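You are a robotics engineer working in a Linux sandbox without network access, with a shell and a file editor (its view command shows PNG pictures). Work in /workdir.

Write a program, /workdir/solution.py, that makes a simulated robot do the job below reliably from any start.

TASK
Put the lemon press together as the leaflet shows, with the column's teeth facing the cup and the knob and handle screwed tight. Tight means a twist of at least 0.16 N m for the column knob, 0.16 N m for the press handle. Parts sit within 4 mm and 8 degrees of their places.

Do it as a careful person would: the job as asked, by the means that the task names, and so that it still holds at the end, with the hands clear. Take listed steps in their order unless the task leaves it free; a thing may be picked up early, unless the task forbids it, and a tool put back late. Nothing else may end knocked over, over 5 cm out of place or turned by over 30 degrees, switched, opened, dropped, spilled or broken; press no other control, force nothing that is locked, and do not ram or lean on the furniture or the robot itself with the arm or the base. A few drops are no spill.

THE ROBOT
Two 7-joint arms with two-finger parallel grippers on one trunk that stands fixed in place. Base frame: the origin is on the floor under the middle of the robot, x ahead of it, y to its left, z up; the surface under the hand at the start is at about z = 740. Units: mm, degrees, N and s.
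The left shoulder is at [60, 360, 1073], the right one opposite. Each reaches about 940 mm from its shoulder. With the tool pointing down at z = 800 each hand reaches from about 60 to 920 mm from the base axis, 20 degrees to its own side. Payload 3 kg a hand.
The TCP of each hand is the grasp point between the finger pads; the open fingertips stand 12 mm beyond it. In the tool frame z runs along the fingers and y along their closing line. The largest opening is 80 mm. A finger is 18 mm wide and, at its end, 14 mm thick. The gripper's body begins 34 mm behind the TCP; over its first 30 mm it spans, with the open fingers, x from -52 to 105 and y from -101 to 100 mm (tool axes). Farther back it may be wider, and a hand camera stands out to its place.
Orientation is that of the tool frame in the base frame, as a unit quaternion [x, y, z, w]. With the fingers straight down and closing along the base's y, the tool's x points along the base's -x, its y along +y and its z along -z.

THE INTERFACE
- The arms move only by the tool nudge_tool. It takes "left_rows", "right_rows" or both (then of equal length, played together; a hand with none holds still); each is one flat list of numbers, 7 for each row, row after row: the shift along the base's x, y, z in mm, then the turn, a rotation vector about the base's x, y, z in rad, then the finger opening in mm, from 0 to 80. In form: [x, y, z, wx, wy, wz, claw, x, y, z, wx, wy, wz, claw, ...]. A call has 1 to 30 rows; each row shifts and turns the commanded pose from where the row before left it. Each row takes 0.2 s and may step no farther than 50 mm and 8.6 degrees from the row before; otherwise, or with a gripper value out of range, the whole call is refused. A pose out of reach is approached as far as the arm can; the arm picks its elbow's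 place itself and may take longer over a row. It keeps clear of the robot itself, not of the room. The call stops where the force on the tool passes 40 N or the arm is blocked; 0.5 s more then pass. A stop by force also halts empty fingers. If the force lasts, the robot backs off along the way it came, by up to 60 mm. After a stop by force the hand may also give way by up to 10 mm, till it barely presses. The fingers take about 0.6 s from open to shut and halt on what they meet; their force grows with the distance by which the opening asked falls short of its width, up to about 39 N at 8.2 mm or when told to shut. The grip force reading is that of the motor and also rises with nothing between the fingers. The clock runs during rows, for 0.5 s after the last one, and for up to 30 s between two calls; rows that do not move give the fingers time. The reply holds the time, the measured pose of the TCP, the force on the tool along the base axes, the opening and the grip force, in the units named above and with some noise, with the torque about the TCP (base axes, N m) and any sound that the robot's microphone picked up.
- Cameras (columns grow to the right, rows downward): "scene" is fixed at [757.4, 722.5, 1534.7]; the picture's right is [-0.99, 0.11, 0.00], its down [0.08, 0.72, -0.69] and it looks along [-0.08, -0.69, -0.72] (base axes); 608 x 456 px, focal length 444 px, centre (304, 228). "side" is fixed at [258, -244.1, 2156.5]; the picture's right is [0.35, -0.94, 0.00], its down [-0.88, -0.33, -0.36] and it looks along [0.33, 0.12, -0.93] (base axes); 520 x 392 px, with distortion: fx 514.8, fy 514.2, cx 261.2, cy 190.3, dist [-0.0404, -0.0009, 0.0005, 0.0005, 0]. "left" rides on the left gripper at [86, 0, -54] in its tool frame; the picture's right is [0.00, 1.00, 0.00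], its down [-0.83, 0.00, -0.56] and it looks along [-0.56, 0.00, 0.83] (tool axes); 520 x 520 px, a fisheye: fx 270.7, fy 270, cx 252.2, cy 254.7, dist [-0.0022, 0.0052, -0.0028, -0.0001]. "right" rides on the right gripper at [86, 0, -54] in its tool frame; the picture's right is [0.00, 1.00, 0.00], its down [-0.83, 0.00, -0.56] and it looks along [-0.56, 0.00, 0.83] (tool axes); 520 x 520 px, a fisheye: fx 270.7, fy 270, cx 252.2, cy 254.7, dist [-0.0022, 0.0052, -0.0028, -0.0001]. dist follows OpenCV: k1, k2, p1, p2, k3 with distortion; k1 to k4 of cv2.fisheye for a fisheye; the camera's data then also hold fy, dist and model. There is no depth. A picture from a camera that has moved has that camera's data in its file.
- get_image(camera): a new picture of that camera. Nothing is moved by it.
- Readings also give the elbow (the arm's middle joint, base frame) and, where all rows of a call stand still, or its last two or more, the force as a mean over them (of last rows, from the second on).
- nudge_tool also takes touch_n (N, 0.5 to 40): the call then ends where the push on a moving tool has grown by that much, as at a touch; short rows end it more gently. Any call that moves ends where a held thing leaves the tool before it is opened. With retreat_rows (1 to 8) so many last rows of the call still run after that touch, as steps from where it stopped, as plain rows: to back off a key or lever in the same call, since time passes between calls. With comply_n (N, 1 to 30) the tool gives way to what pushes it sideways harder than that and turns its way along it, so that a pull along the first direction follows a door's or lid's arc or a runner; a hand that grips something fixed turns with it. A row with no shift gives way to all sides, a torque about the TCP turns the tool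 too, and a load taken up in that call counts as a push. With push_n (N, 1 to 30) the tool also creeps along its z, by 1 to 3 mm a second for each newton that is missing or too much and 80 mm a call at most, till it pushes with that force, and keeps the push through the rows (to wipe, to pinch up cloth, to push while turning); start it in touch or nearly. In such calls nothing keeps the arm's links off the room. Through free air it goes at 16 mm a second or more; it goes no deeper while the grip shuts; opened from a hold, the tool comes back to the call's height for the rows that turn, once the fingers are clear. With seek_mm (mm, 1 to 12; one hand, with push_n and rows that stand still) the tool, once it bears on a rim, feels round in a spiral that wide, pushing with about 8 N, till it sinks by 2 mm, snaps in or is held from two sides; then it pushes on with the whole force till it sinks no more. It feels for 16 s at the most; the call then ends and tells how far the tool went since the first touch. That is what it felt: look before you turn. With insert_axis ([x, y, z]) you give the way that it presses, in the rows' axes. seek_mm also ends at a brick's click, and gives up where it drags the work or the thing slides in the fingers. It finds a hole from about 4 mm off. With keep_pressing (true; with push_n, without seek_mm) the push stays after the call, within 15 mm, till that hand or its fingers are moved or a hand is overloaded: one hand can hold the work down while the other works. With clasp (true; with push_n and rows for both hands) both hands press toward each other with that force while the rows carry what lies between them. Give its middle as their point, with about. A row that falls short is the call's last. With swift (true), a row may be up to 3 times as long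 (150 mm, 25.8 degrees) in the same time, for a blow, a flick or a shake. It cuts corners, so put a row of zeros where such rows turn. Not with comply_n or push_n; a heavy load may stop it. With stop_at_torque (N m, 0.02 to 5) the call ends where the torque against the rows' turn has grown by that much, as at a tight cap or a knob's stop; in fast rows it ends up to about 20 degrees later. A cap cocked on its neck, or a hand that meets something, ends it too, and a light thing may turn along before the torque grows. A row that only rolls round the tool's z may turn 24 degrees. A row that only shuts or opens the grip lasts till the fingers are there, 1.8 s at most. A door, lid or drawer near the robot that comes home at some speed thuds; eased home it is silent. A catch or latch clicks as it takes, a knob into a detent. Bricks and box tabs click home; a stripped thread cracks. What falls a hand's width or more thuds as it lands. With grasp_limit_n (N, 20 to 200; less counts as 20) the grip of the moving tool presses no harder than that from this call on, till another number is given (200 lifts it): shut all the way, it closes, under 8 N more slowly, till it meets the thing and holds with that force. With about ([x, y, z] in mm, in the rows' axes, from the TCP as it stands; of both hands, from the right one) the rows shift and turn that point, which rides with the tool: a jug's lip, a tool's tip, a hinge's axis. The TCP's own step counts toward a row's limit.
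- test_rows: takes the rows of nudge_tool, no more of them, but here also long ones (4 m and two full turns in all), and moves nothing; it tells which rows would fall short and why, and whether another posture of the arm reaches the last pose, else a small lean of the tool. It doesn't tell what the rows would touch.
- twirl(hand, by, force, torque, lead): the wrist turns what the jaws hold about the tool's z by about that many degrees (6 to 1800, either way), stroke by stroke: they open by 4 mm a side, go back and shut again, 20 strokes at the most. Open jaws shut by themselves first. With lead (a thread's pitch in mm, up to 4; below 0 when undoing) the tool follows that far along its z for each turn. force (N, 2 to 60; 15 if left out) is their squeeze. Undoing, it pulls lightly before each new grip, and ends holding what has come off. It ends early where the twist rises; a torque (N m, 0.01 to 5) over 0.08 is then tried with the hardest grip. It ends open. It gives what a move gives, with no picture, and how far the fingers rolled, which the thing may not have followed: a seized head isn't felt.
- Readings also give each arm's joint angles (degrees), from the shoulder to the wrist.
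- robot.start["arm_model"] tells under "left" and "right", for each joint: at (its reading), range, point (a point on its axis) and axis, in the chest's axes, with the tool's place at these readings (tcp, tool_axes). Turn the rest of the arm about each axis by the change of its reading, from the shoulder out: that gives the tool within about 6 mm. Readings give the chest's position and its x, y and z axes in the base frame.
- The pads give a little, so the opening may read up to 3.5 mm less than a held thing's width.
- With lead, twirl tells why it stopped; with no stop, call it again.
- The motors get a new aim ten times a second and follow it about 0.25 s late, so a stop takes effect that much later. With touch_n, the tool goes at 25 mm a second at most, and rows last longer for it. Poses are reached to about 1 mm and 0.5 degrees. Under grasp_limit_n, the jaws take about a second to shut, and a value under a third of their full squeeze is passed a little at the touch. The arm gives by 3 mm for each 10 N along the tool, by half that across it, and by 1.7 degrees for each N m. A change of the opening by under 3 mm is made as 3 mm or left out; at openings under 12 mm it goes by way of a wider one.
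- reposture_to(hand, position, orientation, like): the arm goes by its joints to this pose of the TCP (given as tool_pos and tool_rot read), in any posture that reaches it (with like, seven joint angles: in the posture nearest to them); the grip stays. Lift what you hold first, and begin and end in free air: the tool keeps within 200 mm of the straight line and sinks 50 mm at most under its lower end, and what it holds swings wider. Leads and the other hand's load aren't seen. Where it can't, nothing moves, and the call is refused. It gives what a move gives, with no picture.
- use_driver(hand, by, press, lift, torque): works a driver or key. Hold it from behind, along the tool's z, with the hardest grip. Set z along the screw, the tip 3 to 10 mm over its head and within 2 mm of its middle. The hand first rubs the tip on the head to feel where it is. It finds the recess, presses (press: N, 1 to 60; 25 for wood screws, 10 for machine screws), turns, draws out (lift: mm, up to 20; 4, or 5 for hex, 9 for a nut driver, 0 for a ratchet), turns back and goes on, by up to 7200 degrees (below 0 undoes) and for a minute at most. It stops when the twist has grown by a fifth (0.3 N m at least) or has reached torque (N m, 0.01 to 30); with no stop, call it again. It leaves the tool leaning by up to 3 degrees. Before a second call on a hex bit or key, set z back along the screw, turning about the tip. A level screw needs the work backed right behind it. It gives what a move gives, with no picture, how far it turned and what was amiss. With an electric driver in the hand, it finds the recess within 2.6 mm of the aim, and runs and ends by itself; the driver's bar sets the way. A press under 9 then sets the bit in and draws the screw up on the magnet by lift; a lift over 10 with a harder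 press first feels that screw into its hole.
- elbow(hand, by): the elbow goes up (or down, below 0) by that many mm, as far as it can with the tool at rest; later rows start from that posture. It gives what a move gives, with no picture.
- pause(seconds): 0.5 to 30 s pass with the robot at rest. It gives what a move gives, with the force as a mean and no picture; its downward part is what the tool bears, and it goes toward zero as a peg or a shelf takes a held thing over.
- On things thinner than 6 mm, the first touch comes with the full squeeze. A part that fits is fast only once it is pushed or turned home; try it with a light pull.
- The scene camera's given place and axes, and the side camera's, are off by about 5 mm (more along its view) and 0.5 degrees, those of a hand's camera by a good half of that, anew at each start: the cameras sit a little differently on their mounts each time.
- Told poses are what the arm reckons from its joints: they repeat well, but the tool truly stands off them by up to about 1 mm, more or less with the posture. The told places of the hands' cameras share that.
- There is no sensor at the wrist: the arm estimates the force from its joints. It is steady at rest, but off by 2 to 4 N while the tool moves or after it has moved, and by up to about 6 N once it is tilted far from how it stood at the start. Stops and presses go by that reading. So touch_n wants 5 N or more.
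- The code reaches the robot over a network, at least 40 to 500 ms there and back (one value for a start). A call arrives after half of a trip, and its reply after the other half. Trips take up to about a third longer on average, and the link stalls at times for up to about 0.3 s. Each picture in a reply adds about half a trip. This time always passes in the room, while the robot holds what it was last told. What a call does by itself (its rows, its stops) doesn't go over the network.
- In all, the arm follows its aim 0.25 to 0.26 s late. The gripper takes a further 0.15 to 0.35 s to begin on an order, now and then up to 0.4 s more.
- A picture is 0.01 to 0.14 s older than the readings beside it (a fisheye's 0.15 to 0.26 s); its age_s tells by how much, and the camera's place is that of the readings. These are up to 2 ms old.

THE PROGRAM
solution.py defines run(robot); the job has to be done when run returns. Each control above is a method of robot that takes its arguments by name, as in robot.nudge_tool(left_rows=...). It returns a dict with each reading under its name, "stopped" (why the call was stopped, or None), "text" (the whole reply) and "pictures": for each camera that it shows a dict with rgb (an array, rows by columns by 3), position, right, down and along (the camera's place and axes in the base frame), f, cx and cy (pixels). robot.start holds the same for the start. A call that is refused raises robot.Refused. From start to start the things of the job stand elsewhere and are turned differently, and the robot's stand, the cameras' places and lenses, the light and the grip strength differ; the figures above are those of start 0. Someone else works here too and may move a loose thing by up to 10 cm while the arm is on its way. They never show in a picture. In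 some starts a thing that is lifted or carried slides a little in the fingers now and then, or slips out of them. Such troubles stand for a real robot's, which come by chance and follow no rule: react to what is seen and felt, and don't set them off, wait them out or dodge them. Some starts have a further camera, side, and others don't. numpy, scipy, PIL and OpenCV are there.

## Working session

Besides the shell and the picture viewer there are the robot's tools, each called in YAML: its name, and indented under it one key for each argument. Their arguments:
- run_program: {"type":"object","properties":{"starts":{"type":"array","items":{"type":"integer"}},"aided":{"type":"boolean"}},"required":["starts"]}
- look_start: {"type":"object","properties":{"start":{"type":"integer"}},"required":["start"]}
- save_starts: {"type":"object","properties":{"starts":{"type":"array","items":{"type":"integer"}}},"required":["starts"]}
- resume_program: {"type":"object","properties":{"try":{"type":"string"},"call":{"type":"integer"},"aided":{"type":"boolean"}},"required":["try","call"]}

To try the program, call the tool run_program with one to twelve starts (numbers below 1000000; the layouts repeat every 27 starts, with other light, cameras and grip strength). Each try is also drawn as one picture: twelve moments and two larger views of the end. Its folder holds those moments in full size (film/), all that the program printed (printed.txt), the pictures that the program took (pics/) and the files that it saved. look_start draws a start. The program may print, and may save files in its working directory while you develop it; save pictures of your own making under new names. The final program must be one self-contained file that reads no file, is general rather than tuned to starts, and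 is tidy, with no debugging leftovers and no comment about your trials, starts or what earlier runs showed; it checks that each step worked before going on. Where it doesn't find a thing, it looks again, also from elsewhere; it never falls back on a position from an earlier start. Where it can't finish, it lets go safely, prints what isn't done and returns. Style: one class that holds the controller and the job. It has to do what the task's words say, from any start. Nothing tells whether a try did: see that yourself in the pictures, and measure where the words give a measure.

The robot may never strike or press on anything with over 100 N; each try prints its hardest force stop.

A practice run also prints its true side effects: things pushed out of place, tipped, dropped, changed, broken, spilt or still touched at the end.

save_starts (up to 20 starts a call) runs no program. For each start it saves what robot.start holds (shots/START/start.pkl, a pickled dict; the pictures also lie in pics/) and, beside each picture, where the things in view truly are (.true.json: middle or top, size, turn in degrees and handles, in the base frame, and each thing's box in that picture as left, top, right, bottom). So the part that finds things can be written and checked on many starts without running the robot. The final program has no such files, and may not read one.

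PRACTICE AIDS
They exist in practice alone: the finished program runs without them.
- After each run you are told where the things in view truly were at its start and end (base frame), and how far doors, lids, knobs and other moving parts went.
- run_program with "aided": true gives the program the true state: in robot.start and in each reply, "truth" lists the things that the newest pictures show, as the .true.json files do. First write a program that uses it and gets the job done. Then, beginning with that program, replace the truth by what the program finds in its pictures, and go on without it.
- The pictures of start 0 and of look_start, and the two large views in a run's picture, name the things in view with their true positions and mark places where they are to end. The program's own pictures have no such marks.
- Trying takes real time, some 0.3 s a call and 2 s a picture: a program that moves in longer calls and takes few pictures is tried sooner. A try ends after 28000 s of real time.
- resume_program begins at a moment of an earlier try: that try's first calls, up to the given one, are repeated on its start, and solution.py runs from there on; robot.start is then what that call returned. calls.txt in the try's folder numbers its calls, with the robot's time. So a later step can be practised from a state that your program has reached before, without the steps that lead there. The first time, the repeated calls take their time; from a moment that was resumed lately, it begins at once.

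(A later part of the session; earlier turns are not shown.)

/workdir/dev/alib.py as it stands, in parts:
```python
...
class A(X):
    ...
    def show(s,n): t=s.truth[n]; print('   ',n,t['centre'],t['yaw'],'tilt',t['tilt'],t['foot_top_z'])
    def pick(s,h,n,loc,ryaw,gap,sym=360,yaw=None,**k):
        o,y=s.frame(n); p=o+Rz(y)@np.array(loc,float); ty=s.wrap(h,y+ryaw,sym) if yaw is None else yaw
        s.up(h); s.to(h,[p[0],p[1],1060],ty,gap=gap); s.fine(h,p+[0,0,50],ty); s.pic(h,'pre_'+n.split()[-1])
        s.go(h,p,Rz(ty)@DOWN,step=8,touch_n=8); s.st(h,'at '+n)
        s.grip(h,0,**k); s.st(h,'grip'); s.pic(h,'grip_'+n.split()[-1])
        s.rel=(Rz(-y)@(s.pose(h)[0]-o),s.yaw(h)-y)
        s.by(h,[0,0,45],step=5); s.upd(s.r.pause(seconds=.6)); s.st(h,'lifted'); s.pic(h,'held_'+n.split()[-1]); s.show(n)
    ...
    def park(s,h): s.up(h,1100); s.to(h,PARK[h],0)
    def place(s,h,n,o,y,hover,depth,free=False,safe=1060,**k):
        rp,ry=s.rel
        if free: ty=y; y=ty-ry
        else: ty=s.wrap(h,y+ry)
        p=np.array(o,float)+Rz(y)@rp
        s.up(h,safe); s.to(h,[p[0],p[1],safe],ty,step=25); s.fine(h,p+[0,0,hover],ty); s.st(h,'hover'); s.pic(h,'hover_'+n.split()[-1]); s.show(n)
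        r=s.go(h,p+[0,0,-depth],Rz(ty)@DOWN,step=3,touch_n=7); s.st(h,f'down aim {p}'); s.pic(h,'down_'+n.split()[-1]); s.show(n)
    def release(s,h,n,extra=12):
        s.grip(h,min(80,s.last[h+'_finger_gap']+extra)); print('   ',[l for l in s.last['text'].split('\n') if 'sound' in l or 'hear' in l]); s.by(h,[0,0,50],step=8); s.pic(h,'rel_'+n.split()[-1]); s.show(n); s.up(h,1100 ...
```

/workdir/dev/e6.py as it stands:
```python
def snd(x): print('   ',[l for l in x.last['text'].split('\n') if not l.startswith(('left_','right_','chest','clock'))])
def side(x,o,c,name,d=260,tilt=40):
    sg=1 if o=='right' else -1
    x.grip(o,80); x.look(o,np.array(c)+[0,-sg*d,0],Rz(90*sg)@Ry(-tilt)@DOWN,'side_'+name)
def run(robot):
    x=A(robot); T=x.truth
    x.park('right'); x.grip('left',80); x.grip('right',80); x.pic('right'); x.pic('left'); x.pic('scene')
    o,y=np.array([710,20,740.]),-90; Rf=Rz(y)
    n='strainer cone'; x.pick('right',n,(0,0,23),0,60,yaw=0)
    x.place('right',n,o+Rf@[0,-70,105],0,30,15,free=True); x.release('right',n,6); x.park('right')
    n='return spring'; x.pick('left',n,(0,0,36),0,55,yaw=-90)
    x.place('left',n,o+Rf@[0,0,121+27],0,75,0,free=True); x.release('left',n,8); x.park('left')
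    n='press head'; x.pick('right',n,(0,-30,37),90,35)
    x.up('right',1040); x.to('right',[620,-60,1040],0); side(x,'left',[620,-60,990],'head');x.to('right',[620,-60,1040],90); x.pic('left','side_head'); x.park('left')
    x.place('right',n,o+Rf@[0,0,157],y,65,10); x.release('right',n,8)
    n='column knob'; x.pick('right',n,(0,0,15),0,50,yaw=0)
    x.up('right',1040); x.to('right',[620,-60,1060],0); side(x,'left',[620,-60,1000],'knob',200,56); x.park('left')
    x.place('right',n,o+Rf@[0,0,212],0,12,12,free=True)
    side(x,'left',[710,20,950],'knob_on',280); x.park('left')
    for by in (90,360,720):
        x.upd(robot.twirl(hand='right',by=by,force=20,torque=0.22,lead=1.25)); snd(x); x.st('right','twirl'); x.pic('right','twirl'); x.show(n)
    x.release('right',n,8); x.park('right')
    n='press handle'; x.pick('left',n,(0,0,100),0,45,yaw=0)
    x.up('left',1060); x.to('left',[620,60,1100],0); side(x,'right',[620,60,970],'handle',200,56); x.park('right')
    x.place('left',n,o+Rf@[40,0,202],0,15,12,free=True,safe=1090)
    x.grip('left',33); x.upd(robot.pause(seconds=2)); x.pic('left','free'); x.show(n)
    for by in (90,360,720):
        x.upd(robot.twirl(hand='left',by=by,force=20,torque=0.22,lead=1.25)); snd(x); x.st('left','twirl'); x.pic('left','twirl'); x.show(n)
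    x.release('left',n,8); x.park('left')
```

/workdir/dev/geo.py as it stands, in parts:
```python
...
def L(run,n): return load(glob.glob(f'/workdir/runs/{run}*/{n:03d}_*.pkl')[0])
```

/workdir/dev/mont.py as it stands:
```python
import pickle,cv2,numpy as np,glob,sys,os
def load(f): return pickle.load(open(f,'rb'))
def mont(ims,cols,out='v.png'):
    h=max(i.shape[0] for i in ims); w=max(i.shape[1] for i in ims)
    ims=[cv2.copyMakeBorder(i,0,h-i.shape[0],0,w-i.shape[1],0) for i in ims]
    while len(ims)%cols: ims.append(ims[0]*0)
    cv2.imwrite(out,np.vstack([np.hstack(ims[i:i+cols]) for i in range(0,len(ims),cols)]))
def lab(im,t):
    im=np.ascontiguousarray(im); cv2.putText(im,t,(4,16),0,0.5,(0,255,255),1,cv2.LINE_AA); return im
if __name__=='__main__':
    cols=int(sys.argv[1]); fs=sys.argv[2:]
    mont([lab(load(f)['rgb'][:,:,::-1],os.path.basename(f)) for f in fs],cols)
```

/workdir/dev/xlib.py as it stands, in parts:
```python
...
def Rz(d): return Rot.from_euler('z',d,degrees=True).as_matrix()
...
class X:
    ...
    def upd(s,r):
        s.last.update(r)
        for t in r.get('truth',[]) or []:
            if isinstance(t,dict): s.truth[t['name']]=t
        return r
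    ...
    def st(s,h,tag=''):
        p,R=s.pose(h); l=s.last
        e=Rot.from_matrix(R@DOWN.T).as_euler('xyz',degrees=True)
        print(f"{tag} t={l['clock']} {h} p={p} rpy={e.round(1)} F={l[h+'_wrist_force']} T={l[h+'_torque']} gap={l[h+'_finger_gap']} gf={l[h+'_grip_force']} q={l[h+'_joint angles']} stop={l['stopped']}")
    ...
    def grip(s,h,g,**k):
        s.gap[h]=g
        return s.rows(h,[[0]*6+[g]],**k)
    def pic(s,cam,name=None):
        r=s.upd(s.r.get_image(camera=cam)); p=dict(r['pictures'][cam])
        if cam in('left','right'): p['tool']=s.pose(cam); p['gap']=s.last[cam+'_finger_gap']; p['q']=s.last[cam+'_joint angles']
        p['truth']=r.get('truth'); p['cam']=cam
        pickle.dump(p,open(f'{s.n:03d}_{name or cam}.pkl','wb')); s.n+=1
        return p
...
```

```bash
cd /workdir; cat runs/010*/printed.txt | sed 's/q=\[.*\] stop/stop/' | cut -c1-230; ls runs/010* | tr '\n' ' '
```

```text
at strainer cone t=234.2 right p=[ 778.3 -137.4  762.3] rpy=[-0.2 -0.2 -0.1] F=[0.5, 0.8, 1.7] T=[-0.25, -0.1, 0.21] gap=59.8 gf=0.1 stop=None
grip t=236.1 right p=[ 778.3 -137.4  762.5] rpy=[-0.2 -0.2 -0.1] F=[0.8, 0.8, 1.5] T=[-0.2, -0.05, 0.17] gap=36.0 gf=38.5 stop=None
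lifted t=240.1 right p=[ 778.9 -137.2  807.7] rpy=[-0.3 -0.2 -0.1] F=[0.5, 1.6, 0.7] T=[-0.17, -0.22, 0.17] gap=36.0 gf=39.0 stop=None
    strainer cone [779.0, -138.0, 803.0] -137.0 tilt 0 [785.0, 821.0]
hover t=248.2 right p=[639.2  19.9 897.2] rpy=[ 0.2 -0.1 -0.1] F=[1.1, 1.5, 0.0] T=[-0.35, -0.11, -0.05] gap=36.0 gf=39.6 stop=None
    strainer cone [640.0, 19.0, 893.0] -137.0 tilt 0 [874.0, 911.0]
down aim [639.30079819  19.59860639 867.5       ] t=251.3 right p=[638.8  19.9 871.3] rpy=[-0.1  0.   0.2] F=[0.3, 0.3, 1.1] T=[-0.09, -0.07, 0.26] gap=36.0 gf=38.6 stop=stopped in row 11 (right hand): the force on the tool change
    strainer cone [639.0, 19.0, 867.0] -137.0 tilt 2 [847.0, 887.0]
    []
    strainer cone [639.0, 19.0, 867.0] -137.0 tilt 2 [847.0, 887.0]
at return spring t=271.5 left p=[829.1 177.5 839. ] rpy=[  1.    1.9 -89.9] F=[-0.1, -1.1, 0.3] T=[0.25, -0.12, -0.02] gap=54.9 gf=0.0 stop=stopped in row 2 (left hand): the force on the tool changed by as much as was asked; the c
grip t=273.1 left p=[829.7 178.3 839. ] rpy=[  1.1   1.7 -90. ] F=[-0.4, -0.7, 1.8] T=[0.23, -0.06, 0.04] gap=0.0 gf=28.7 stop=None
lifted t=277.1 left p=[829.2 178.4 883.3] rpy=[  1.    1.5 -90. ] F=[0.3, 0.4, -0.7] T=[0.12, -0.11, 0.04] gap=0.0 gf=28.4 stop=None
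    return spring [826.0, 180.0, 758.0] -72.0 tilt 0 [740.0, 776.0]
hover t=284.4 left p=[ 711.7   23.9 1062.4] rpy=[0.1 0.1 0. ] F=[-0.1, 1.6, -0.4] T=[-0.08, -0.05, 0.06] gap=0.0 gf=28.6 stop=None
    return spring [826.0, 180.0, 758.0] -72.0 tilt 0 [740.0, 776.0]
down aim [711.70101048  23.69953556 987.        ] t=290.5 left p=[711.8  23.6 987. ] rpy=[0.1 0.2 0. ] F=[-1.5, -0.1, 1.5] T=[0.11, -0.14, -0.07] gap=0.0 gf=29.1 stop=None
    return spring [826.0, 180.0, 758.0] -72.0 tilt 0 [740.0, 776.0]
    []
    return spring [826.0, 180.0, 758.0] -72.0 tilt 0 [740.0, 776.0]
at press head t=310.9 right p=[ 663.3 -164.6  776.8] rpy=[-2.000e-01 -1.000e-01 -1.022e+02] F=[0.4, 1.3, 2.7] T=[-0.12, -0.13, -0.06] gap=35.0 gf=0.2 stop=None
grip t=312.2 right p=[ 663.3 -164.7  776.6] rpy=[-2.000e-01 -1.000e-01 -1.022e+02] F=[-1.3, 1.0, 3.5] T=[-0.41, -0.15, -0.13] gap=17.8 gf=38.8 stop=None
lifted t=316.1 right p=[ 663.2 -164.7  821.5] rpy=[-2.000e-01 -1.000e-01 -1.022e+02] F=[-0.1, 0.2, -3.5] T=[0.09, -0.12, 0.04] gap=17.8 gf=39.1 stop=None
    press head [657.0, -149.0, 808.0] 168.0 tilt 0 [785.0, 832.0]
side_head t=326.9 left p=[ 619.1   99.5 1004.3] rpy=[ -0.3 -40.2 -90.1] F=[0.4, 0.8, -1.5] T=[-0.23, -0.01, 0.16] gap=80.1 gf=0.0 stop=None
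hover t=340.1 right p=[680.3  19.7 998.5] rpy=[-0.3 -0.2 -0.3] F=[0.2, 1.1, -2.5] T=[-0.12, -0.29, -0.1] gap=17.8 gf=39.4 stop=None
    press head [666.0, 9.0, 982.0] -90.0 tilt 2 [956.0, 1007.0]
down aim [680.33916199  19.90469103 933.6       ] t=346.0 right p=[680.7  19.3 923.6] rpy=[ 0.1  0.1 -0.2] F=[3.1, 3.0, -1.4] T=[-0.15, -0.27, -0.01] gap=17.8 gf=38.9 stop=None
    press head [667.0, 9.0, 907.0] -90.0 tilt 1 [883.0, 932.0]
    []
    press head [667.0, 10.0, 890.0] -90.0 tilt 2 [864.0, 916.0]
at column knob t=361.1 right p=[ 613.2 -264.2  754.9] rpy=[0.2 0.2 0. ] F=[0.2, -0.2, 1.6] T=[-0.28, -0.16, 0.02] gap=49.7 gf=0.0 stop=None
grip t=362.8 right p=[ 613.3 -264.4  755.1] rpy=[0.2 0.2 0.3] F=[-0.3, -1.3, 1.5] T=[-0.17, -0.29, 0.04] gap=29.0 gf=38.8 stop=None
lifted t=366.7 right p=[ 613.1 -264.6  800.4] rpy=[0.2 0.2 0.3] F=[-0.4, -1.2, 0.7] T=[-0.01, -0.26, -0.07] gap=29.0 gf=38.8 stop=None
    column knob [613.0, -265.0, 795.0] 5.0 tilt 0 [785.0, 805.0]
side_knob t=375.6 left p=[ 620.2   47.1 1041.8] rpy=[  0.1 -55.9 -90.3] F=[0.7, -0.6, -1.7] T=[-0.15, -0.01, -0.08] gap=80.1 gf=0.1 stop=None
hover t=386.8 right p=[710.2  20.3 978.6] rpy=[-0.2 -0.1 -0.2] F=[0.1, 0.8, 1.2] T=[-0.12, -0.23, -0.12] gap=29.0 gf=38.7 stop=None
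    column knob [710.0, 19.0, 974.0] 5.0 tilt 1 [964.0, 984.0]
down aim [710.30359935  20.59818679 967.1       ] t=389.0 right p=[710.2  21.  964.4] rpy=[-0.1 -0.1 -0.2] F=[-0.1, -0.8, 2.0] T=[0.03, -0.2, 0.26] gap=29.0 gf=38.2 stop=stopped in row 7 (right hand): the force on the tool changed
    column knob [710.0, 20.0, 960.0] 5.0 tilt 0 [950.0, 970.0]
side_knob_on t=393.4 left p=[709.9 199.4 963.5] rpy=[  0.1 -39.9 -89.9] F=[-0.4, -0.2, -2.0] T=[-0.13, -0.08, 0.1] gap=80.1 gf=0.0 stop=None
    ['stops so far: 1, the hardest at 48 N', 'fingers rolled: 90.0', 'strokes: 2']
twirl t=413.4 right p=[709.4  20.5 964.3] rpy=[  0.   -0.1 -30.1] F=[-0.8, -0.6, 1.0] T=[0.08, -0.32, 0.02] gap=45.1 gf=0.0 stop=None
    column knob [709.0, 20.0, 959.0] -84.0 tilt 1 [949.0, 970.0]
    ['stops so far: 1, the hardest at 48 N', 'fingers rolled: 360.0', 'strokes: 3']
twirl t=443.0 right p=[708.9  20.6 963.2] rpy=[  0.1  -0.4 -30.4] F=[0.2, 0.8, 2.2] T=[-0.22, -0.2, -0.06] gap=45.1 gf=0.1 stop=None
    column knob [709.0, 20.0, 958.0] -84.0 tilt 1 [948.0, 968.0]
    ['stops so far: 1, the hardest at 48 N', 'fingers rolled: 720.0', 'strokes: 5']
twirl t=496.4 right p=[708.2  20.5 960.4] rpy=[  0.7   0.1 -30.9] F=[0.7, 1.3, 0.2] T=[-0.24, -0.23, 0.03] gap=45.1 gf=0.1 stop=None
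    column knob [709.0, 19.0, 956.0] -84.0 tilt 1 [946.0, 966.0]
    []
    column knob [709.0, 19.0, 956.0] -84.0 tilt 1 [946.0, 966.0]
at press handle t=514.1 left p=[829.8 270.9 875.9] rpy=[0.  0.1 0. ] F=[-0.9, -0.1, -0.3] T=[0.01, -0.12, 0.13] gap=45.1 gf=0.2 stop=None
grip t=515.9 left p=[829.9 270.7 876.6] rpy=[0. 0. 0.] F=[-0.9, -0.6, -0.4] T=[0.03, -0.12, 0.1] gap=24.8 gf=39.1 stop=None
lifted t=519.8 left p=[829.5 271.1 921. ] rpy=[0. 0. 0.] F=[0.3, 0.6, -1.5] T=[0.04, 0.03, -0.05] gap=24.8 gf=39.2 stop=None
    press handle [830.0, 271.0, 878.0] -68.0 tilt 0 [821.0, 936.0]
side_handle t=528.6 right p=[ 620.4  -47.3 1011.4] rpy=[ -0.1 -56.   90.5] F=[-1.4, -0.1, -1.0] T=[-0.12, -0.22, 0.22] gap=80.1 gf=0.0 stop=None
hover t=539.5 left p=[ 710.4  -20.  1058. ] rpy=[-0.  -0.1  0.1] F=[-0.6, 0.6, -0.8] T=[0.09, -0.07, 0.04] gap=24.8 gf=39.4 stop=None
    press handle [710.0, -20.0, 1015.0] -67.0 tilt 0 [957.0, 1073.0]
down aim [ 709.9  -20.3 1042.6] t=542.3 left p=[ 709.   -20.1 1030.6] rpy=[-0.  -0.1  0.1] F=[-2.3, 0.8, -1.0] T=[-0.13, -0.25, 0.04] gap=24.8 gf=39.2 stop=None
    press handle [709.0, -20.0, 988.0] -67.0 tilt 0 [930.0, 1045.0]
    press handle [709.0, -18.0, 969.0] -66.0 tilt 2 [911.0, 1027.0]
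    ['stops so far: 1, the hardest at 48 N', 'fingers rolled: 90.0', 'strokes: 2']
twirl t=554.6 left p=[ 709.   -19.8 1030.1] rpy=[  0.2   0.3 -89.8] F=[-0.6, -1.0, 0.2] T=[0.25, -0.07, -0.05] gap=38.5 gf=0.0 stop=None
    press handle [711.0, -24.0, 964.0] -157.0 tilt 2 [906.0, 1022.0]
    ['stops so far: 1, the hardest at 48 N', 'fingers rolled: 0.0', 'strokes: 0', 'stopped: the jaws are shut, and hold nothing']
twirl t=558.5 left p=[ 710.1  -19.9 1033.3] rpy=[  0.2   0.2 -89.8] F=[-1.0, -0.2, 0.7] T=[0.12, -0.17, -0.04] gap=0.0 gf=29.9 stop=the jaws are shut, and hold nothing
    press handle [711.0, -24.0, 963.0] -157.0 tilt 2 [905.0, 1021.0]
    ['stops so far: 1, the hardest at 48 N', 'fingers rolled: 0.0', 'strokes: 0', 'stopped: the jaws are shut, and hold nothing']
twirl t=560.8 left p=[ 710.1  -19.9 1033.3] rpy=[  0.2   0.2 -89.8] F=[-1.1, -0.1, 0.6] T=[0.13, -0.17, -0.03] gap=0.0 gf=30.5 stop=the jaws are shut, and hold nothing
    press handle [711.0, -24.0, 963.0] -157.0 tilt 2 [905.0, 1021.0]
    []
    press handle [711.0, -24.0, 963.0] -157.0 tilt 2 [905.0, 1021.0]
000_right.pkl 001_left.pkl 002_scene.pkl 003_pre_cone.pkl 004_grip_cone.pkl 005_held_cone.pkl 006_hover_cone.pkl 007_down_cone.pkl 008_rel_cone.pkl 009_pre_spring.pkl 010_grip_spring.pkl 011_held_spring.pkl 012_hover_spring.pkl 013_down_spring.pkl 014_rel_spring.pkl 015_pre_head.pkl 016_grip_head.pkl 017_held_head.pkl 018_side_head.pkl 019_side_head.pkl 020_hover_head.pkl 021_down_head.pkl 022_rel_head.pkl 023_pre_knob.pkl 024_grip_knob.pkl 025_held_knob.pkl 026_side_knob.pkl 027_hover_knob.pkl 028_down_knob.pkl 029_side_knob_on.pkl 030_twirl.pkl 031_twirl.pkl 032_twirl.pkl 033_rel_knob.pkl 034_pre_handle.pkl 035_grip_handle.pkl 036_held_handle.pkl 037_side_handle.pkl 038_hover_handle.pkl 039_down_handle.pkl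 040_free.pkl 041_twirl.pkl 042_twirl.pkl 043_twirl.pkl 044_rel_handle.pkl calls.txt film film.png pics printed.txt solution.py 
```

```bash
cd /workdir; python3 dev/mont.py 3 runs/010*/0{17,18,19,20,26,27,29,37,40}*.pkl; grep -n "" runs/010*/calls.txt | sed -n '130,175p' | tr '\n' ';'
```

```text
130:130 210.5 s get_image;131:131 211.8 s nudge_tool;132:132 213.9 s nudge_tool;133:133 214.1 s get_image;134:134 216.4 s nudge_tool;135:135 217.2 s nudge_tool;136:136 220.3 s nudge_tool;137:137 221.9 s nudge_tool;138:138 223.4 s nudge_tool;139:139 223.5 s get_image;140:140 223.8 s get_image;141:141 224.0 s get_image;142:142 224.9 s nudge_tool;143:143 227.6 s nudge_tool;144:144 229.6 s nudge_tool;145:145 230.4 s nudge_tool;146:146 231.3 s nudge_tool;147:147 231.4 s get_image;148:148 234.2 s nudge_tool;149:149 236.1 s nudge_tool;150:150 236.3 s get_image;151:151 238.8 s nudge_tool;152:152 240.1 s pause;153:153 240.2 s get_image;154:154 243.1 s nudge_tool;155:155 245.6 s nudge_tool;156:156 247.3 s nudge_tool;157:157 248.2 s nudge_tool;158:158 248.3 s get_image;159:159 251.3 s nudge_tool;160:160 251.4 s get_image;161:161 252.8 s nudge_tool;162:162 254.8 s nudge_tool;163:163 254.9 s get_image;164:164 257.3 s nudge_tool;165:165 258.1 s nudge_tool;166:166 260.9 s nudge_tool;167:167 261.8 s nudge_tool;168:168 265.2 s nudge_tool;169:169 267.3 s nudge_tool;170:170 268.2 s nudge_tool;171:171 269.2 s nudge_tool;172:172 270.0 s nudge_tool;173:173 270.2 s get_image;174:174 271.5 s nudge_tool;175:175 273.1 s nudge_tool;
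```

View /workdir/v.png

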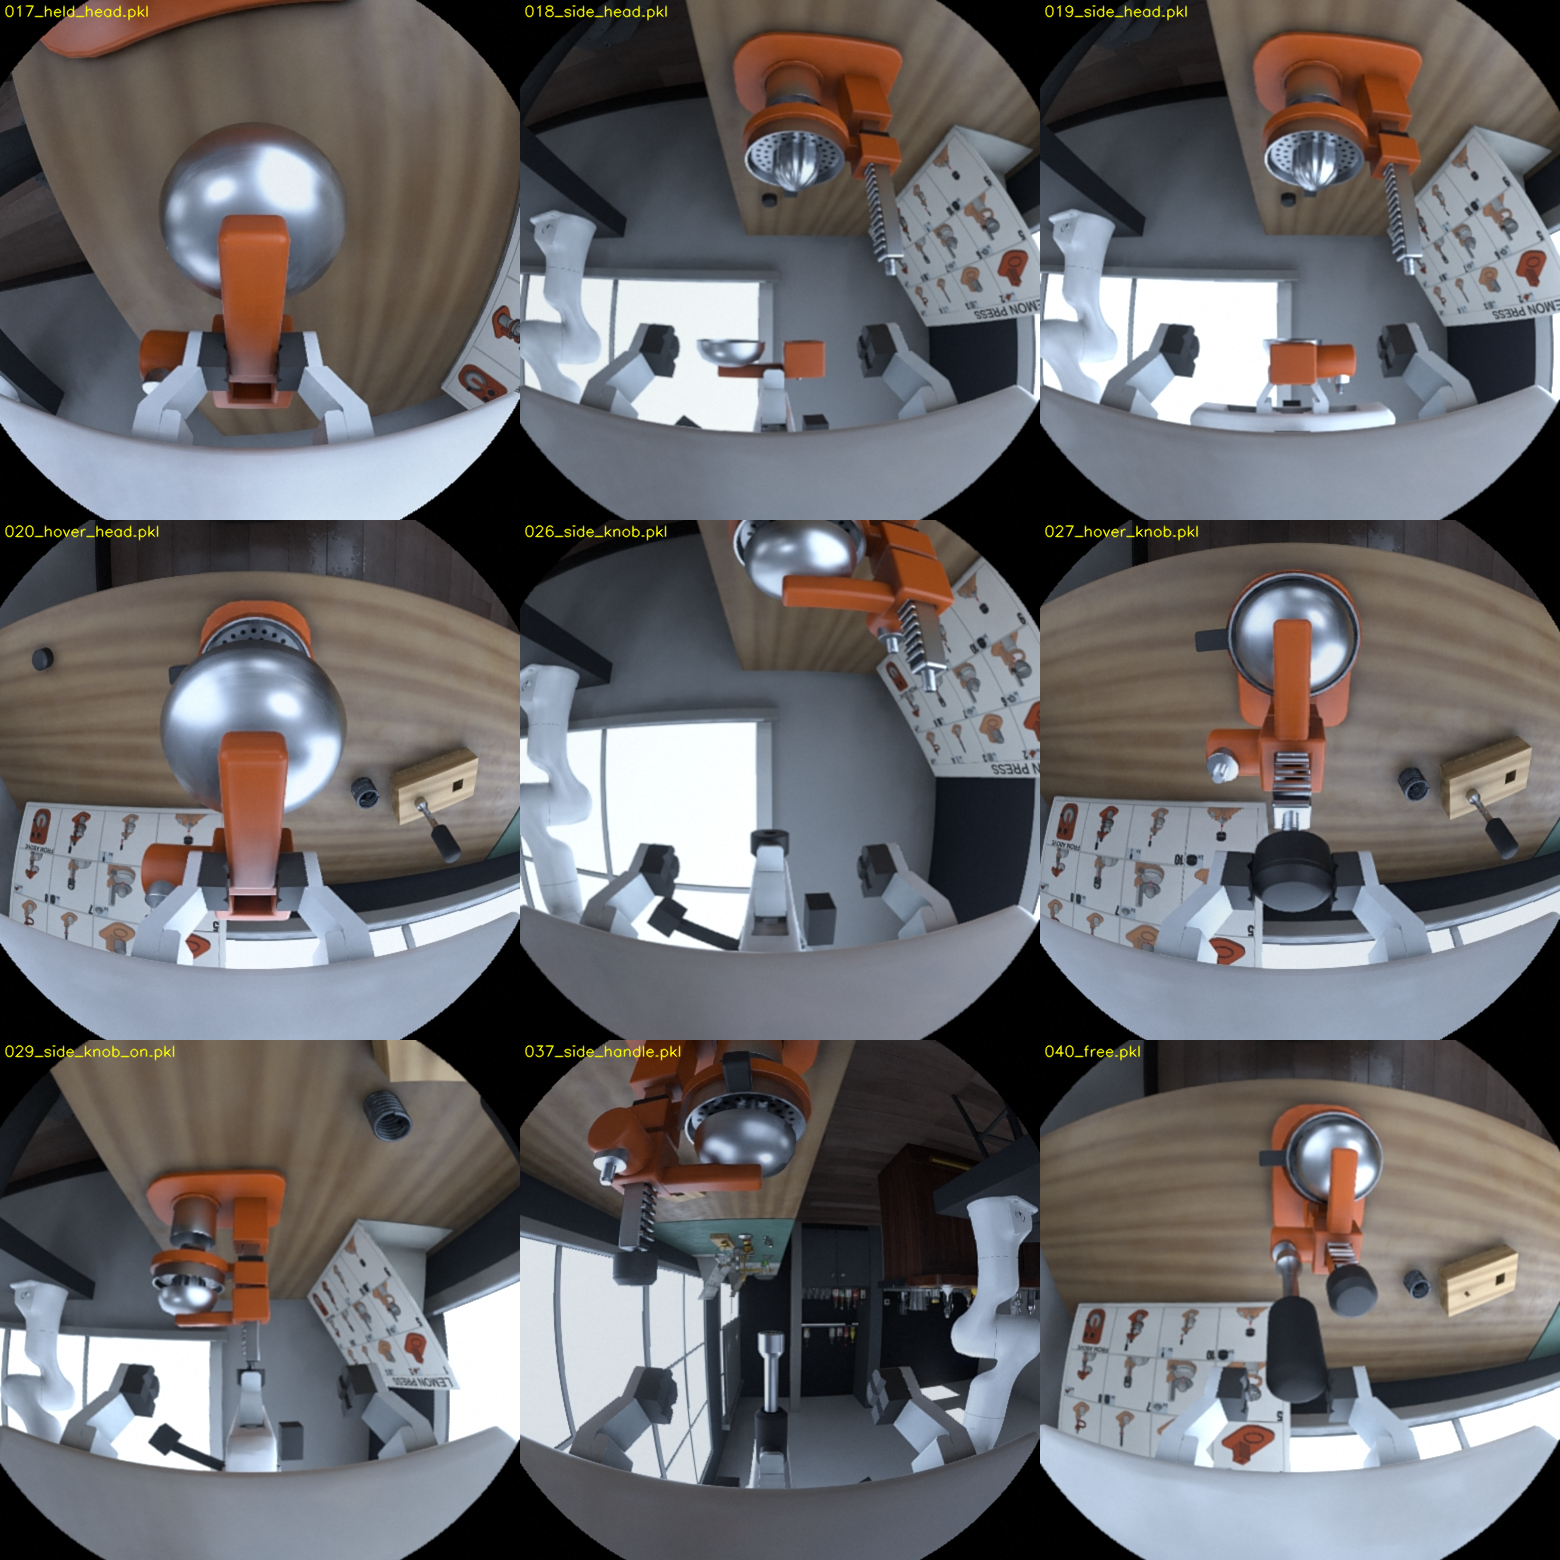

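```bash
cd /workdir; python3 - <<'E'
s=open('dev/e6.py').read()
s=s[:s.index('def run')]+'''
def run(robot):
    x=A(robot); T=x.truth
    x.grip('left',80); x.grip('right',80); x.pic('right'); x.pic('left'); x.pic('scene')
    o,y=np.array([710,20,740.]),-90; Rf=Rz(y)
    n='return spring'; x.pick('left',n,(0,0,36),0,55,yaw=80)
    x.place('left',n,o+Rf@[0,0,121+34],0,70,0,free=True); x.release('left',n,8); x.park('left')
    side(x,'left',[710,20,950],'spring',200,30); x.park('left')
    n='press head'; x.pick('right',n,(0,-30,37),90,35)
    x.place('right',n,o+Rf@[0,0,157],y,65,10); x.release('right',n,8); x.park('right')
    side(x,'right',[710,20,980],'head',200,30); x.park('right')
    n='column knob'; x.pick('right',n,(0,0,15),0,50,yaw=0)
    x.place('right',n,o+Rf@[0,0,212],0,12,12,free=True)
    for by in (1440,720,360):
        x.upd(robot.twirl(hand='right',by=by,force=20,torque=0.22,lead=1.25)); snd(x); x.st('right','twirl'); x.pic('right','twirl'); x.show(n)
    x.release('right',n,8); x.park('right')
    n='press handle'; x.pick('left',n,(0,0,100),0,45,yaw=0)
    x.place('left',n,o+Rf@[40,0,202],0,15,12,free=True,safe=1090)
    x.grip('left',80); x.upd(robot.pause(seconds=5)); x.pic('left','free'); x.show(n)
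    x.grip('left',36)
    for by in (1440,720,360):
        x.upd(robot.twirl(hand='left',by=by,force=20,torque=0.22,lead=1.25)); snd(x); x.st('left','twirl'); x.pic('left','twirl'); x.show(n)
    x.release('left',n,8); x.park('left')
    side(x,'left',[710,20,980],'done',200,30); x.park('left')
    side(x,'right',[710,20,980],'done',220,30); x.park('right')
'''
open('dev/e7.py','w').write(s)
E
cat dev/xlib.py dev/alib.py dev/e7.py > solution.py
```

```text
(no output)
```

resume_program:
  try: "010_start3"
  call: 166
  aided: true

```text
start 3: the program ran to its end; ended at 624 s after 149 calls; force stops 0; side effects: none; picture: runs/011_start3/film.png
truly, at the start (base frame, mm): press foot middle [709.0, 59.0, 776.0], turned -106.0 degrees; juice cup middle [658.0, 459.0, 766.0], turned 132.0 degrees; toothed column middle [802.0, 340.0, 847.0], turned 22.0 degrees; ring arm middle [623.0, 293.0, 753.0], turned 25.0 degrees; juice funnel middle [719.0, -317.0, 764.0], turned -50.0 degrees; strainer cone middle [779.0, -137.0, 758.0], turned -138.0 degrees; return spring middle [826.0, 180.0, 758.0], turned -72.0 degrees; press head middle [656.0, -149.0, 763.0], turned 168.0 degrees; column knob middle [613.0, -265.0, 750.0], turned 5.0 degrees; press handle middle [830.0, 271.0, 833.0], turned -68.0 degrees; drying block middle [815.0, 308.0, 764.0], turned -68.0 degrees; press leaflet middle [966.0, -229.0, 873.0], turned -89.0 degrees
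truly, at the end (base frame, mm): press foot middle [665.0, 20.0, 776.0], turned -90.0 degrees; juice cup middle [641.0, 20.0, 778.0], turned 133.0 degrees; toothed column middle [710.0, 20.0, 853.0], turned -90.0 degrees; ring arm middle [661.0, 20.0, 848.0], turned -90.0 degrees; juice funnel middle [640.0, 9.0, 836.0], turned -91.0 degrees; strainer cone middle [639.0, 21.0, 867.0], turned -137.0 degrees; return spring middle [709.0, 20.0, 880.0], turned -152.0 degrees; press head middle [666.0, 10.0, 920.0], turned -90.0 degrees; column knob middle [709.0, 20.0, 953.0], turned 112.0 degrees; press handle middle [918.0, 189.0, 753.0], turned -46.0 degrees; drying block middle [815.0, 308.0, 764.0], turned -68.0 degrees
 rpy=[0.  0.3 0.1] F=[-0.7, 0.1, -0.4] T=[0.1, -0.14, 0.0] gap=24.8 gf=38.8 q=[4.8, 53.0, 3.1, 59.1, -2.6, 68.2, 7.7] stop=None
    press handle [830.0, 271.0, 879.0] -68.0 tilt 0 [821.0, 936.0]
hover t=575.8 left p=[ 710.6  -20.2 1058.2] rpy=[-0.   0.3 -0.3] F=[-1.0, -0.1, -0.8] T=[0.18, -0.1, 0.07] gap=24.8 gf=38.7 q=[26.2, 42.7, 7.0, 57.3, -4.6, 80.6, 31.8] stop=None
    press handle [710.0, -20.0, 1015.0] -68.0 tilt 0 [958.0, 1073.0]
down aim [ 710.5994006   -20.30119581 1042.5       ] t=578.2 left p=[ 710.6  -20.9 1045. ] rpy=[-0.   0.3 -0.3] F=[-0.2, -0.9, 0.9] T=[0.23, -0.04, 0.09] gap=24.8 gf=39.2 q=[26.2, 42.7, 7.0, 59.2, -4.6, 78.7, 31.9] stop=stopped in row 8 (left hand): the force on the tool changed by as much as was asked; the commanded pose now lies on the row's line, as far along as the tool got
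    press handle [710.0, -21.0, 1002.0] -68.0 tilt 0 [945.0, 1060.0]
    press handle [918.0, 189.0, 753.0] -46.0 tilt 90 [736.0, 770.0]
    ['fingers rolled: 0.0', 'strokes: 0', 'stopped: the jaws are shut, and hold nothing']
twirl t=590.8 left p=[ 710.5  -20.9 1045. ] rpy=[ 0.3 -0.   0.1] F=[-0.1, -0.6, 0.3] T=[0.23, -0.06, 0.04] gap=0.0 gf=12.3 q=[26.4, 42.5, 6.8, 59.6, -4.9, 78.3, 32.5] stop=the jaws are shut, and hold nothing
    press handle [918.0, 189.0, 753.0] -46.0 tilt 90 [736.0, 770.0]
    ['fingers rolled: 0.0', 'strokes: 0', 'stopped: the jaws are shut, and hold nothing']
twirl t=593.2 left p=[ 710.5  -20.9 1045. ] rpy=[ 0.3 -0.   0.1] F=[-0.1, -0.6, 0.3] T=[0.22, -0.09, 0.05] gap=0.0 gf=11.8 q=[26.4, 42.5, 6.8, 59.6, -4.9, 78.3, 32.5] stop=the jaws are shut, and hold nothing
    press handle [918.0, 189.0, 753.0] -46.0 tilt 90 [736.0, 770.0]
    ['fingers rolled: 0.0', 'strokes: 0', 'stopped: the jaws are shut, and hold nothing']
twirl t=595.5 left p=[ 710.5  -20.9 1045. ] rpy=[ 0.3 -0.   0.1] F=[-0.1, -0.6, 0.3] T=[0.23, -0.08, 0.06] gap=0.0 gf=12.5 q=[26.4, 42.5, 6.8, 59.6, -4.9, 78.3, 32.5] stop=the jaws are shut, and hold nothing
    press handle [918.0, 189.0, 753.0] -46.0 tilt 90 [736.0, 770.0]
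    []
    press handle [918.0, 189.0, 753.0] -46.0 tilt 90 [736.0, 770.0]
side_done t=608.7 left p=[710.5 118.7 976.5] rpy=[ -0.2 -29.8 -90.4] F=[0.9, -0.2, -0.5] T=[0.02, 0.07, -0.03] gap=79.4 gf=0.2 q=[10.6, 28.0, 4.8, 97.0, 34.4, 52.7, -96.5] stop=None
side_done t=618.7 right p=[710.1 -98.4 976.7] rpy=[  0.2 -30.1  90.3] F=[-1.2, -0.5, -0.3] T=[-0.1, -0.42, 0.07] gap=80.1 gf=0.0 q=[22.3, 29.1, -7.2, 95.3, 41.0, 54.7, -98.1] stop=None
```

```bash
cd /workdir; cat runs/011*/printed.txt | sed 's/q=\[.*\] stop/stop/' | cut -c1-330; ls runs/011* | tr '\n' ' '
```

```text
at return spring t=275.2 left p=[825.8 180.2 775.6] rpy=[ 0.2  0.3 79.9] F=[0.6, 1.2, 1.0] T=[-0.09, 0.05, 0.07] gap=54.9 gf=0.0 stop=None
grip t=276.9 left p=[825.9 180.2 775.7] rpy=[ 0.2  0.3 79.9] F=[0.6, 1.3, 1.0] T=[-0.08, 0.03, 0.07] gap=35.0 gf=38.6 stop=None
lifted t=280.8 left p=[826.1 180.3 820.9] rpy=[ 0.2  0.3 79.9] F=[-0.2, 1.4, -0.7] T=[-0.05, -0.04, 0.01] gap=35.0 gf=38.4 stop=None
    return spring [826.0, 181.0, 803.0] -72.0 tilt 0 [785.0, 821.0]
hover t=290.1 left p=[ 709.7   20.6 1000.4] rpy=[-0.2 -0.2  0.1] F=[-1.0, 0.0, -1.1] T=[0.11, -0.13, -0.03] gap=35.0 gf=39.0 stop=None
    return spring [710.0, 20.0, 982.0] -152.0 tilt 1 [964.0, 1000.0]
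down aim [710.17927307  20.13364567 930.7       ] t=295.8 left p=[709.9  20.  930.6] rpy=[0.2 0.1 0.1] F=[0.1, 0.6, -0.3] T=[-0.1, 0.04, 0.24] gap=35.0 gf=39.0 stop=None
    return spring [711.0, 20.0, 913.0] -152.0 tilt 0 [895.0, 931.0]
    []
    return spring [709.0, 20.0, 880.0] -152.0 tilt 2 [862.0, 899.0]
side_spring t=309.4 left p=[709.8 117.  946.2] rpy=[ -0.3 -29.8 -90.3] F=[-0.6, -0.4, -0.8] T=[0.0, -0.09, 0.09] gap=80.1 gf=0.1 stop=None
at press head t=323.5 right p=[ 663.2 -164.5  777.8] rpy=[   0.2    0.  -101.8] F=[0.3, 0.6, 1.9] T=[-0.11, -0.04, 0.17] gap=35.3 gf=0.1 stop=None
grip t=324.8 right p=[ 663.1 -164.5  777.4] rpy=[   0.2    0.  -101.8] F=[-1.0, 0.1, 3.9] T=[-0.38, 0.06, 0.07] gap=17.8 gf=38.9 stop=None
lifted t=328.7 right p=[ 663.  -164.6  822.4] rpy=[   0.    -0.2 -101.8] F=[0.3, 0.5, -3.7] T=[-0.1, -0.09, -0.05] gap=17.8 gf=39.1 stop=None
    press head [657.0, -150.0, 808.0] 168.0 tilt 0 [785.0, 832.0]
hover t=338.5 right p=[680.5  19.6 999.8] rpy=[-0.1  0.   0.1] F=[-0.6, 0.2, -3.7] T=[-0.02, -0.21, 0.01] gap=17.8 gf=39.3 stop=None
    press head [667.0, 9.0, 986.0] -90.0 tilt 0 [962.0, 1010.0]
down aim [680.18511481  19.66747917 934.4       ] t=344.4 right p=[680.9  19.5 935.5] rpy=[-0.  -0.2  0.2] F=[-0.3, 2.3, -3.7] T=[-0.04, -0.1, 0.13] gap=17.8 gf=38.8 stop=stopped in row 25 (right hand): the force on the tool changed by as much as was asked; the commanded pose now lies on the row's line, as far along as the tool 
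    press head [667.0, 9.0, 921.0] -90.0 tilt 1 [897.0, 946.0]
    []
    press head [667.0, 10.0, 920.0] -90.0 tilt 2 [894.0, 946.0]
side_head t=358.7 right p=[710.9 -80.  976.7] rpy=[ -0.  -30.   90.2] F=[-1.0, 0.0, 0.1] T=[-0.12, -0.5, 0.1] gap=80.1 gf=0.1 stop=None
at column knob t=373.6 right p=[ 611.9 -265.9  754.8] rpy=[-0.  -0.2  0.3] F=[0.8, 1.0, 1.8] T=[-0.16, -0.16, 0.13] gap=50.0 gf=0.0 stop=None
grip t=375.5 right p=[ 612.  -266.   754.9] rpy=[-0.  -0.2  0.3] F=[0.8, 0.9, 1.8] T=[-0.15, -0.16, 0.15] gap=29.0 gf=39.3 stop=None
lifted t=379.4 right p=[ 612.4 -266.   799.5] rpy=[-0.  -0.2  0.3] F=[0.4, 0.3, 0.8] T=[-0.09, -0.24, 0.13] gap=29.0 gf=39.6 stop=None
    column knob [614.0, -267.0, 795.0] 6.0 tilt 0 [785.0, 805.0]
hover t=389.5 right p=[709.5  19.3 978.7] rpy=[ 0.5 -0.3 -0.5] F=[0.4, 0.9, 1.0] T=[-0.22, -0.2, 0.15] gap=29.0 gf=39.0 stop=None
    column knob [711.0, 18.0, 973.0] 8.0 tilt 0 [963.0, 984.0]
down aim [708.99401803  19.00601797 966.9       ] t=391.7 right p=[708.2  19.5 964.9] rpy=[0.1 0.2 0. ] F=[-1.4, 2.0, 2.2] T=[-0.3, -0.12, 0.13] gap=29.0 gf=38.9 stop=stopped in row 7 (right hand): the force on the tool changed by as much as was asked; the commanded pose now lies on the row's line, as far along as the tool got
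    column knob [710.0, 19.0, 960.0] 9.0 tilt 0 [950.0, 970.0]
    ['fingers rolled: 980.0', 'strokes: 6']
twirl t=456.7 right p=[708.6  20.8 959.9] rpy=[  0.8   0.7 -80.2] F=[-0.1, 1.2, 0.6] T=[-0.19, -0.4, -0.08] gap=45.1 gf=0.0 stop=None
    column knob [709.0, 20.0, 956.0] 111.0 tilt 1 [946.0, 967.0]
    ['fingers rolled: 720.0', 'strokes: 5']
twirl t=510.3 right p=[708.3  20.2 956.6] rpy=[  1.1   0.8 -80.2] F=[0.5, 0.5, 1.1] T=[-0.04, -0.31, 0.14] gap=45.1 gf=0.1 stop=None
    column knob [709.0, 19.0, 954.0] 112.0 tilt 1 [944.0, 964.0]
    ['fingers rolled: 360.0', 'strokes: 3']
twirl t=540.5 right p=[708.2  19.4 955.2] rpy=[  0.9   0.6 -80.5] F=[-1.8, 0.9, 0.6] T=[-0.17, -0.32, -0.01] gap=45.1 gf=0.1 stop=None
    column knob [709.0, 19.0, 953.0] 113.0 tilt 1 [942.0, 963.0]
    []
    column knob [709.0, 19.0, 953.0] 113.0 tilt 1 [942.0, 963.0]
at press handle t=561.5 left p=[830.5 270.7 876.8] rpy=[0.  0.3 0.1] F=[-0.8, 0.3, 0.9] T=[0.18, -0.09, 0.14] gap=45.1 gf=0.1 stop=None
grip t=562.8 left p=[830.6 270.7 876.5] rpy=[-0.1  0.3  0.1] F=[-0.8, 0.2, 0.8] T=[0.17, -0.1, 0.16] gap=24.8 gf=38.7 stop=None
lifted t=566.7 left p=[830.7 270.8 921.3] rpy=[0.  0.3 0.1] F=[-0.7, 0.1, -0.4] T=[0.1, -0.14, 0.0] gap=24.8 gf=38.8 stop=None
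    press handle [830.0, 271.0, 879.0] -68.0 tilt 0 [821.0, 936.0]
hover t=575.8 left p=[ 710.6  -20.2 1058.2] rpy=[-0.   0.3 -0.3] F=[-1.0, -0.1, -0.8] T=[0.18, -0.1, 0.07] gap=24.8 gf=38.7 stop=None
    press handle [710.0, -20.0, 1015.0] -68.0 tilt 0 [958.0, 1073.0]
down aim [ 710.5994006   -20.30119581 1042.5       ] t=578.2 left p=[ 710.6  -20.9 1045. ] rpy=[-0.   0.3 -0.3] F=[-0.2, -0.9, 0.9] T=[0.23, -0.04, 0.09] gap=24.8 gf=39.2 stop=stopped in row 8 (left hand): the force on the tool changed by as much as was asked; the commanded pose now lies on the row's line, as far along as the to
    press handle [710.0, -21.0, 1002.0] -68.0 tilt 0 [945.0, 1060.0]
    press handle [918.0, 189.0, 753.0] -46.0 tilt 90 [736.0, 770.0]
    ['fingers rolled: 0.0', 'strokes: 0', 'stopped: the jaws are shut, and hold nothing']
twirl t=590.8 left p=[ 710.5  -20.9 1045. ] rpy=[ 0.3 -0.   0.1] F=[-0.1, -0.6, 0.3] T=[0.23, -0.06, 0.04] gap=0.0 gf=12.3 stop=the jaws are shut, and hold nothing
    press handle [918.0, 189.0, 753.0] -46.0 tilt 90 [736.0, 770.0]
    ['fingers rolled: 0.0', 'strokes: 0', 'stopped: the jaws are shut, and hold nothing']
twirl t=593.2 left p=[ 710.5  -20.9 1045. ] rpy=[ 0.3 -0.   0.1] F=[-0.1, -0.6, 0.3] T=[0.22, -0.09, 0.05] gap=0.0 gf=11.8 stop=the jaws are shut, and hold nothing
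    press handle [918.0, 189.0, 753.0] -46.0 tilt 90 [736.0, 770.0]
    ['fingers rolled: 0.0', 'strokes: 0', 'stopped: the jaws are shut, and hold nothing']
twirl t=595.5 left p=[ 710.5  -20.9 1045. ] rpy=[ 0.3 -0.   0.1] F=[-0.1, -0.6, 0.3] T=[0.23, -0.08, 0.06] gap=0.0 gf=12.5 stop=the jaws are shut, and hold nothing
    press handle [918.0, 189.0, 753.0] -46.0 tilt 90 [736.0, 770.0]
    []
    press handle [918.0, 189.0, 753.0] -46.0 tilt 90 [736.0, 770.0]
side_done t=608.7 left p=[710.5 118.7 976.5] rpy=[ -0.2 -29.8 -90.4] F=[0.9, -0.2, -0.5] T=[0.02, 0.07, -0.03] gap=79.4 gf=0.2 stop=None
side_done t=618.7 right p=[710.1 -98.4 976.7] rpy=[  0.2 -30.1  90.3] F=[-1.2, -0.5, -0.3] T=[-0.1, -0.42, 0.07] gap=80.1 gf=0.0 stop=None
000_right.pkl 001_left.pkl 002_scene.pkl 003_pre_spring.pkl 004_grip_spring.pkl 005_held_spring.pkl 006_hover_spring.pkl 007_down_spring.pkl 008_rel_spring.pkl 009_side_spring.pkl 010_pre_head.pkl 011_grip_head.pkl 012_held_head.pkl 013_hover_head.pkl 014_down_head.pkl 015_rel_head.pkl 016_side_head.pkl 017_pre_knob.pkl 018_grip_knob.pkl 019_held_knob.pkl 020_hover_knob.pkl 021_down_knob.pkl 022_twirl.pkl 023_twirl.pkl 024_twirl.pkl 025_rel_knob.pkl 026_pre_handle.pkl 027_grip_handle.pkl 028_held_handle.pkl 029_hover_handle.pkl 030_down_handle.pkl 031_free.pkl 032_twirl.pkl 033_twirl.pkl 034_twirl.pkl 035_rel_handle.pkl 036_side_done.pkl 037_side_done.pkl calls.txt film film.png pics printed.txt solution.py 
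```

```bash
cd /workdir; python3 -c "
import sys; sys.path.insert(0,'dev')
from geo import *
def c(p,x,y,w=130,h=130,s=5): return cv2.resize(np.ascontiguousarray(p['rgb'][y:y+h,x:x+w,::-1]),None,fx=s,fy=s,interpolation=cv2.INTER_CUBIC)
mont([c(L('005',16),55,310),c(L('005',16),325,310),c(L('005',4),55,310),c(L('006',6),130,310)],2)
Ms=[]
for f in glob.glob('runs/00[58]*/0*.pkl'):
    p=load(f); t,R=p['tool']; Ms.append(np.r_[R.T@(p['position']-t),(R.T@np.array([p['right'],p['down'],p['along']]).T).ravel()])
print(np.mean(Ms,0).round(4),np.std(Ms,0).round(4))
"
```

```text
[ 8.64668e+01 -1.84500e-01 -5.47954e+01 -1.10000e-03 -8.27000e-01
 -5.62200e-01  1.00000e+00 -8.00000e-04 -8.00000e-04  2.00000e-04
 -5.62200e-01  8.27000e-01] [0.6239 0.5558 0.3649 0.002  0.0007 0.0011 0.     0.0017 0.0014 0.001
 0.0011 0.0007]
```

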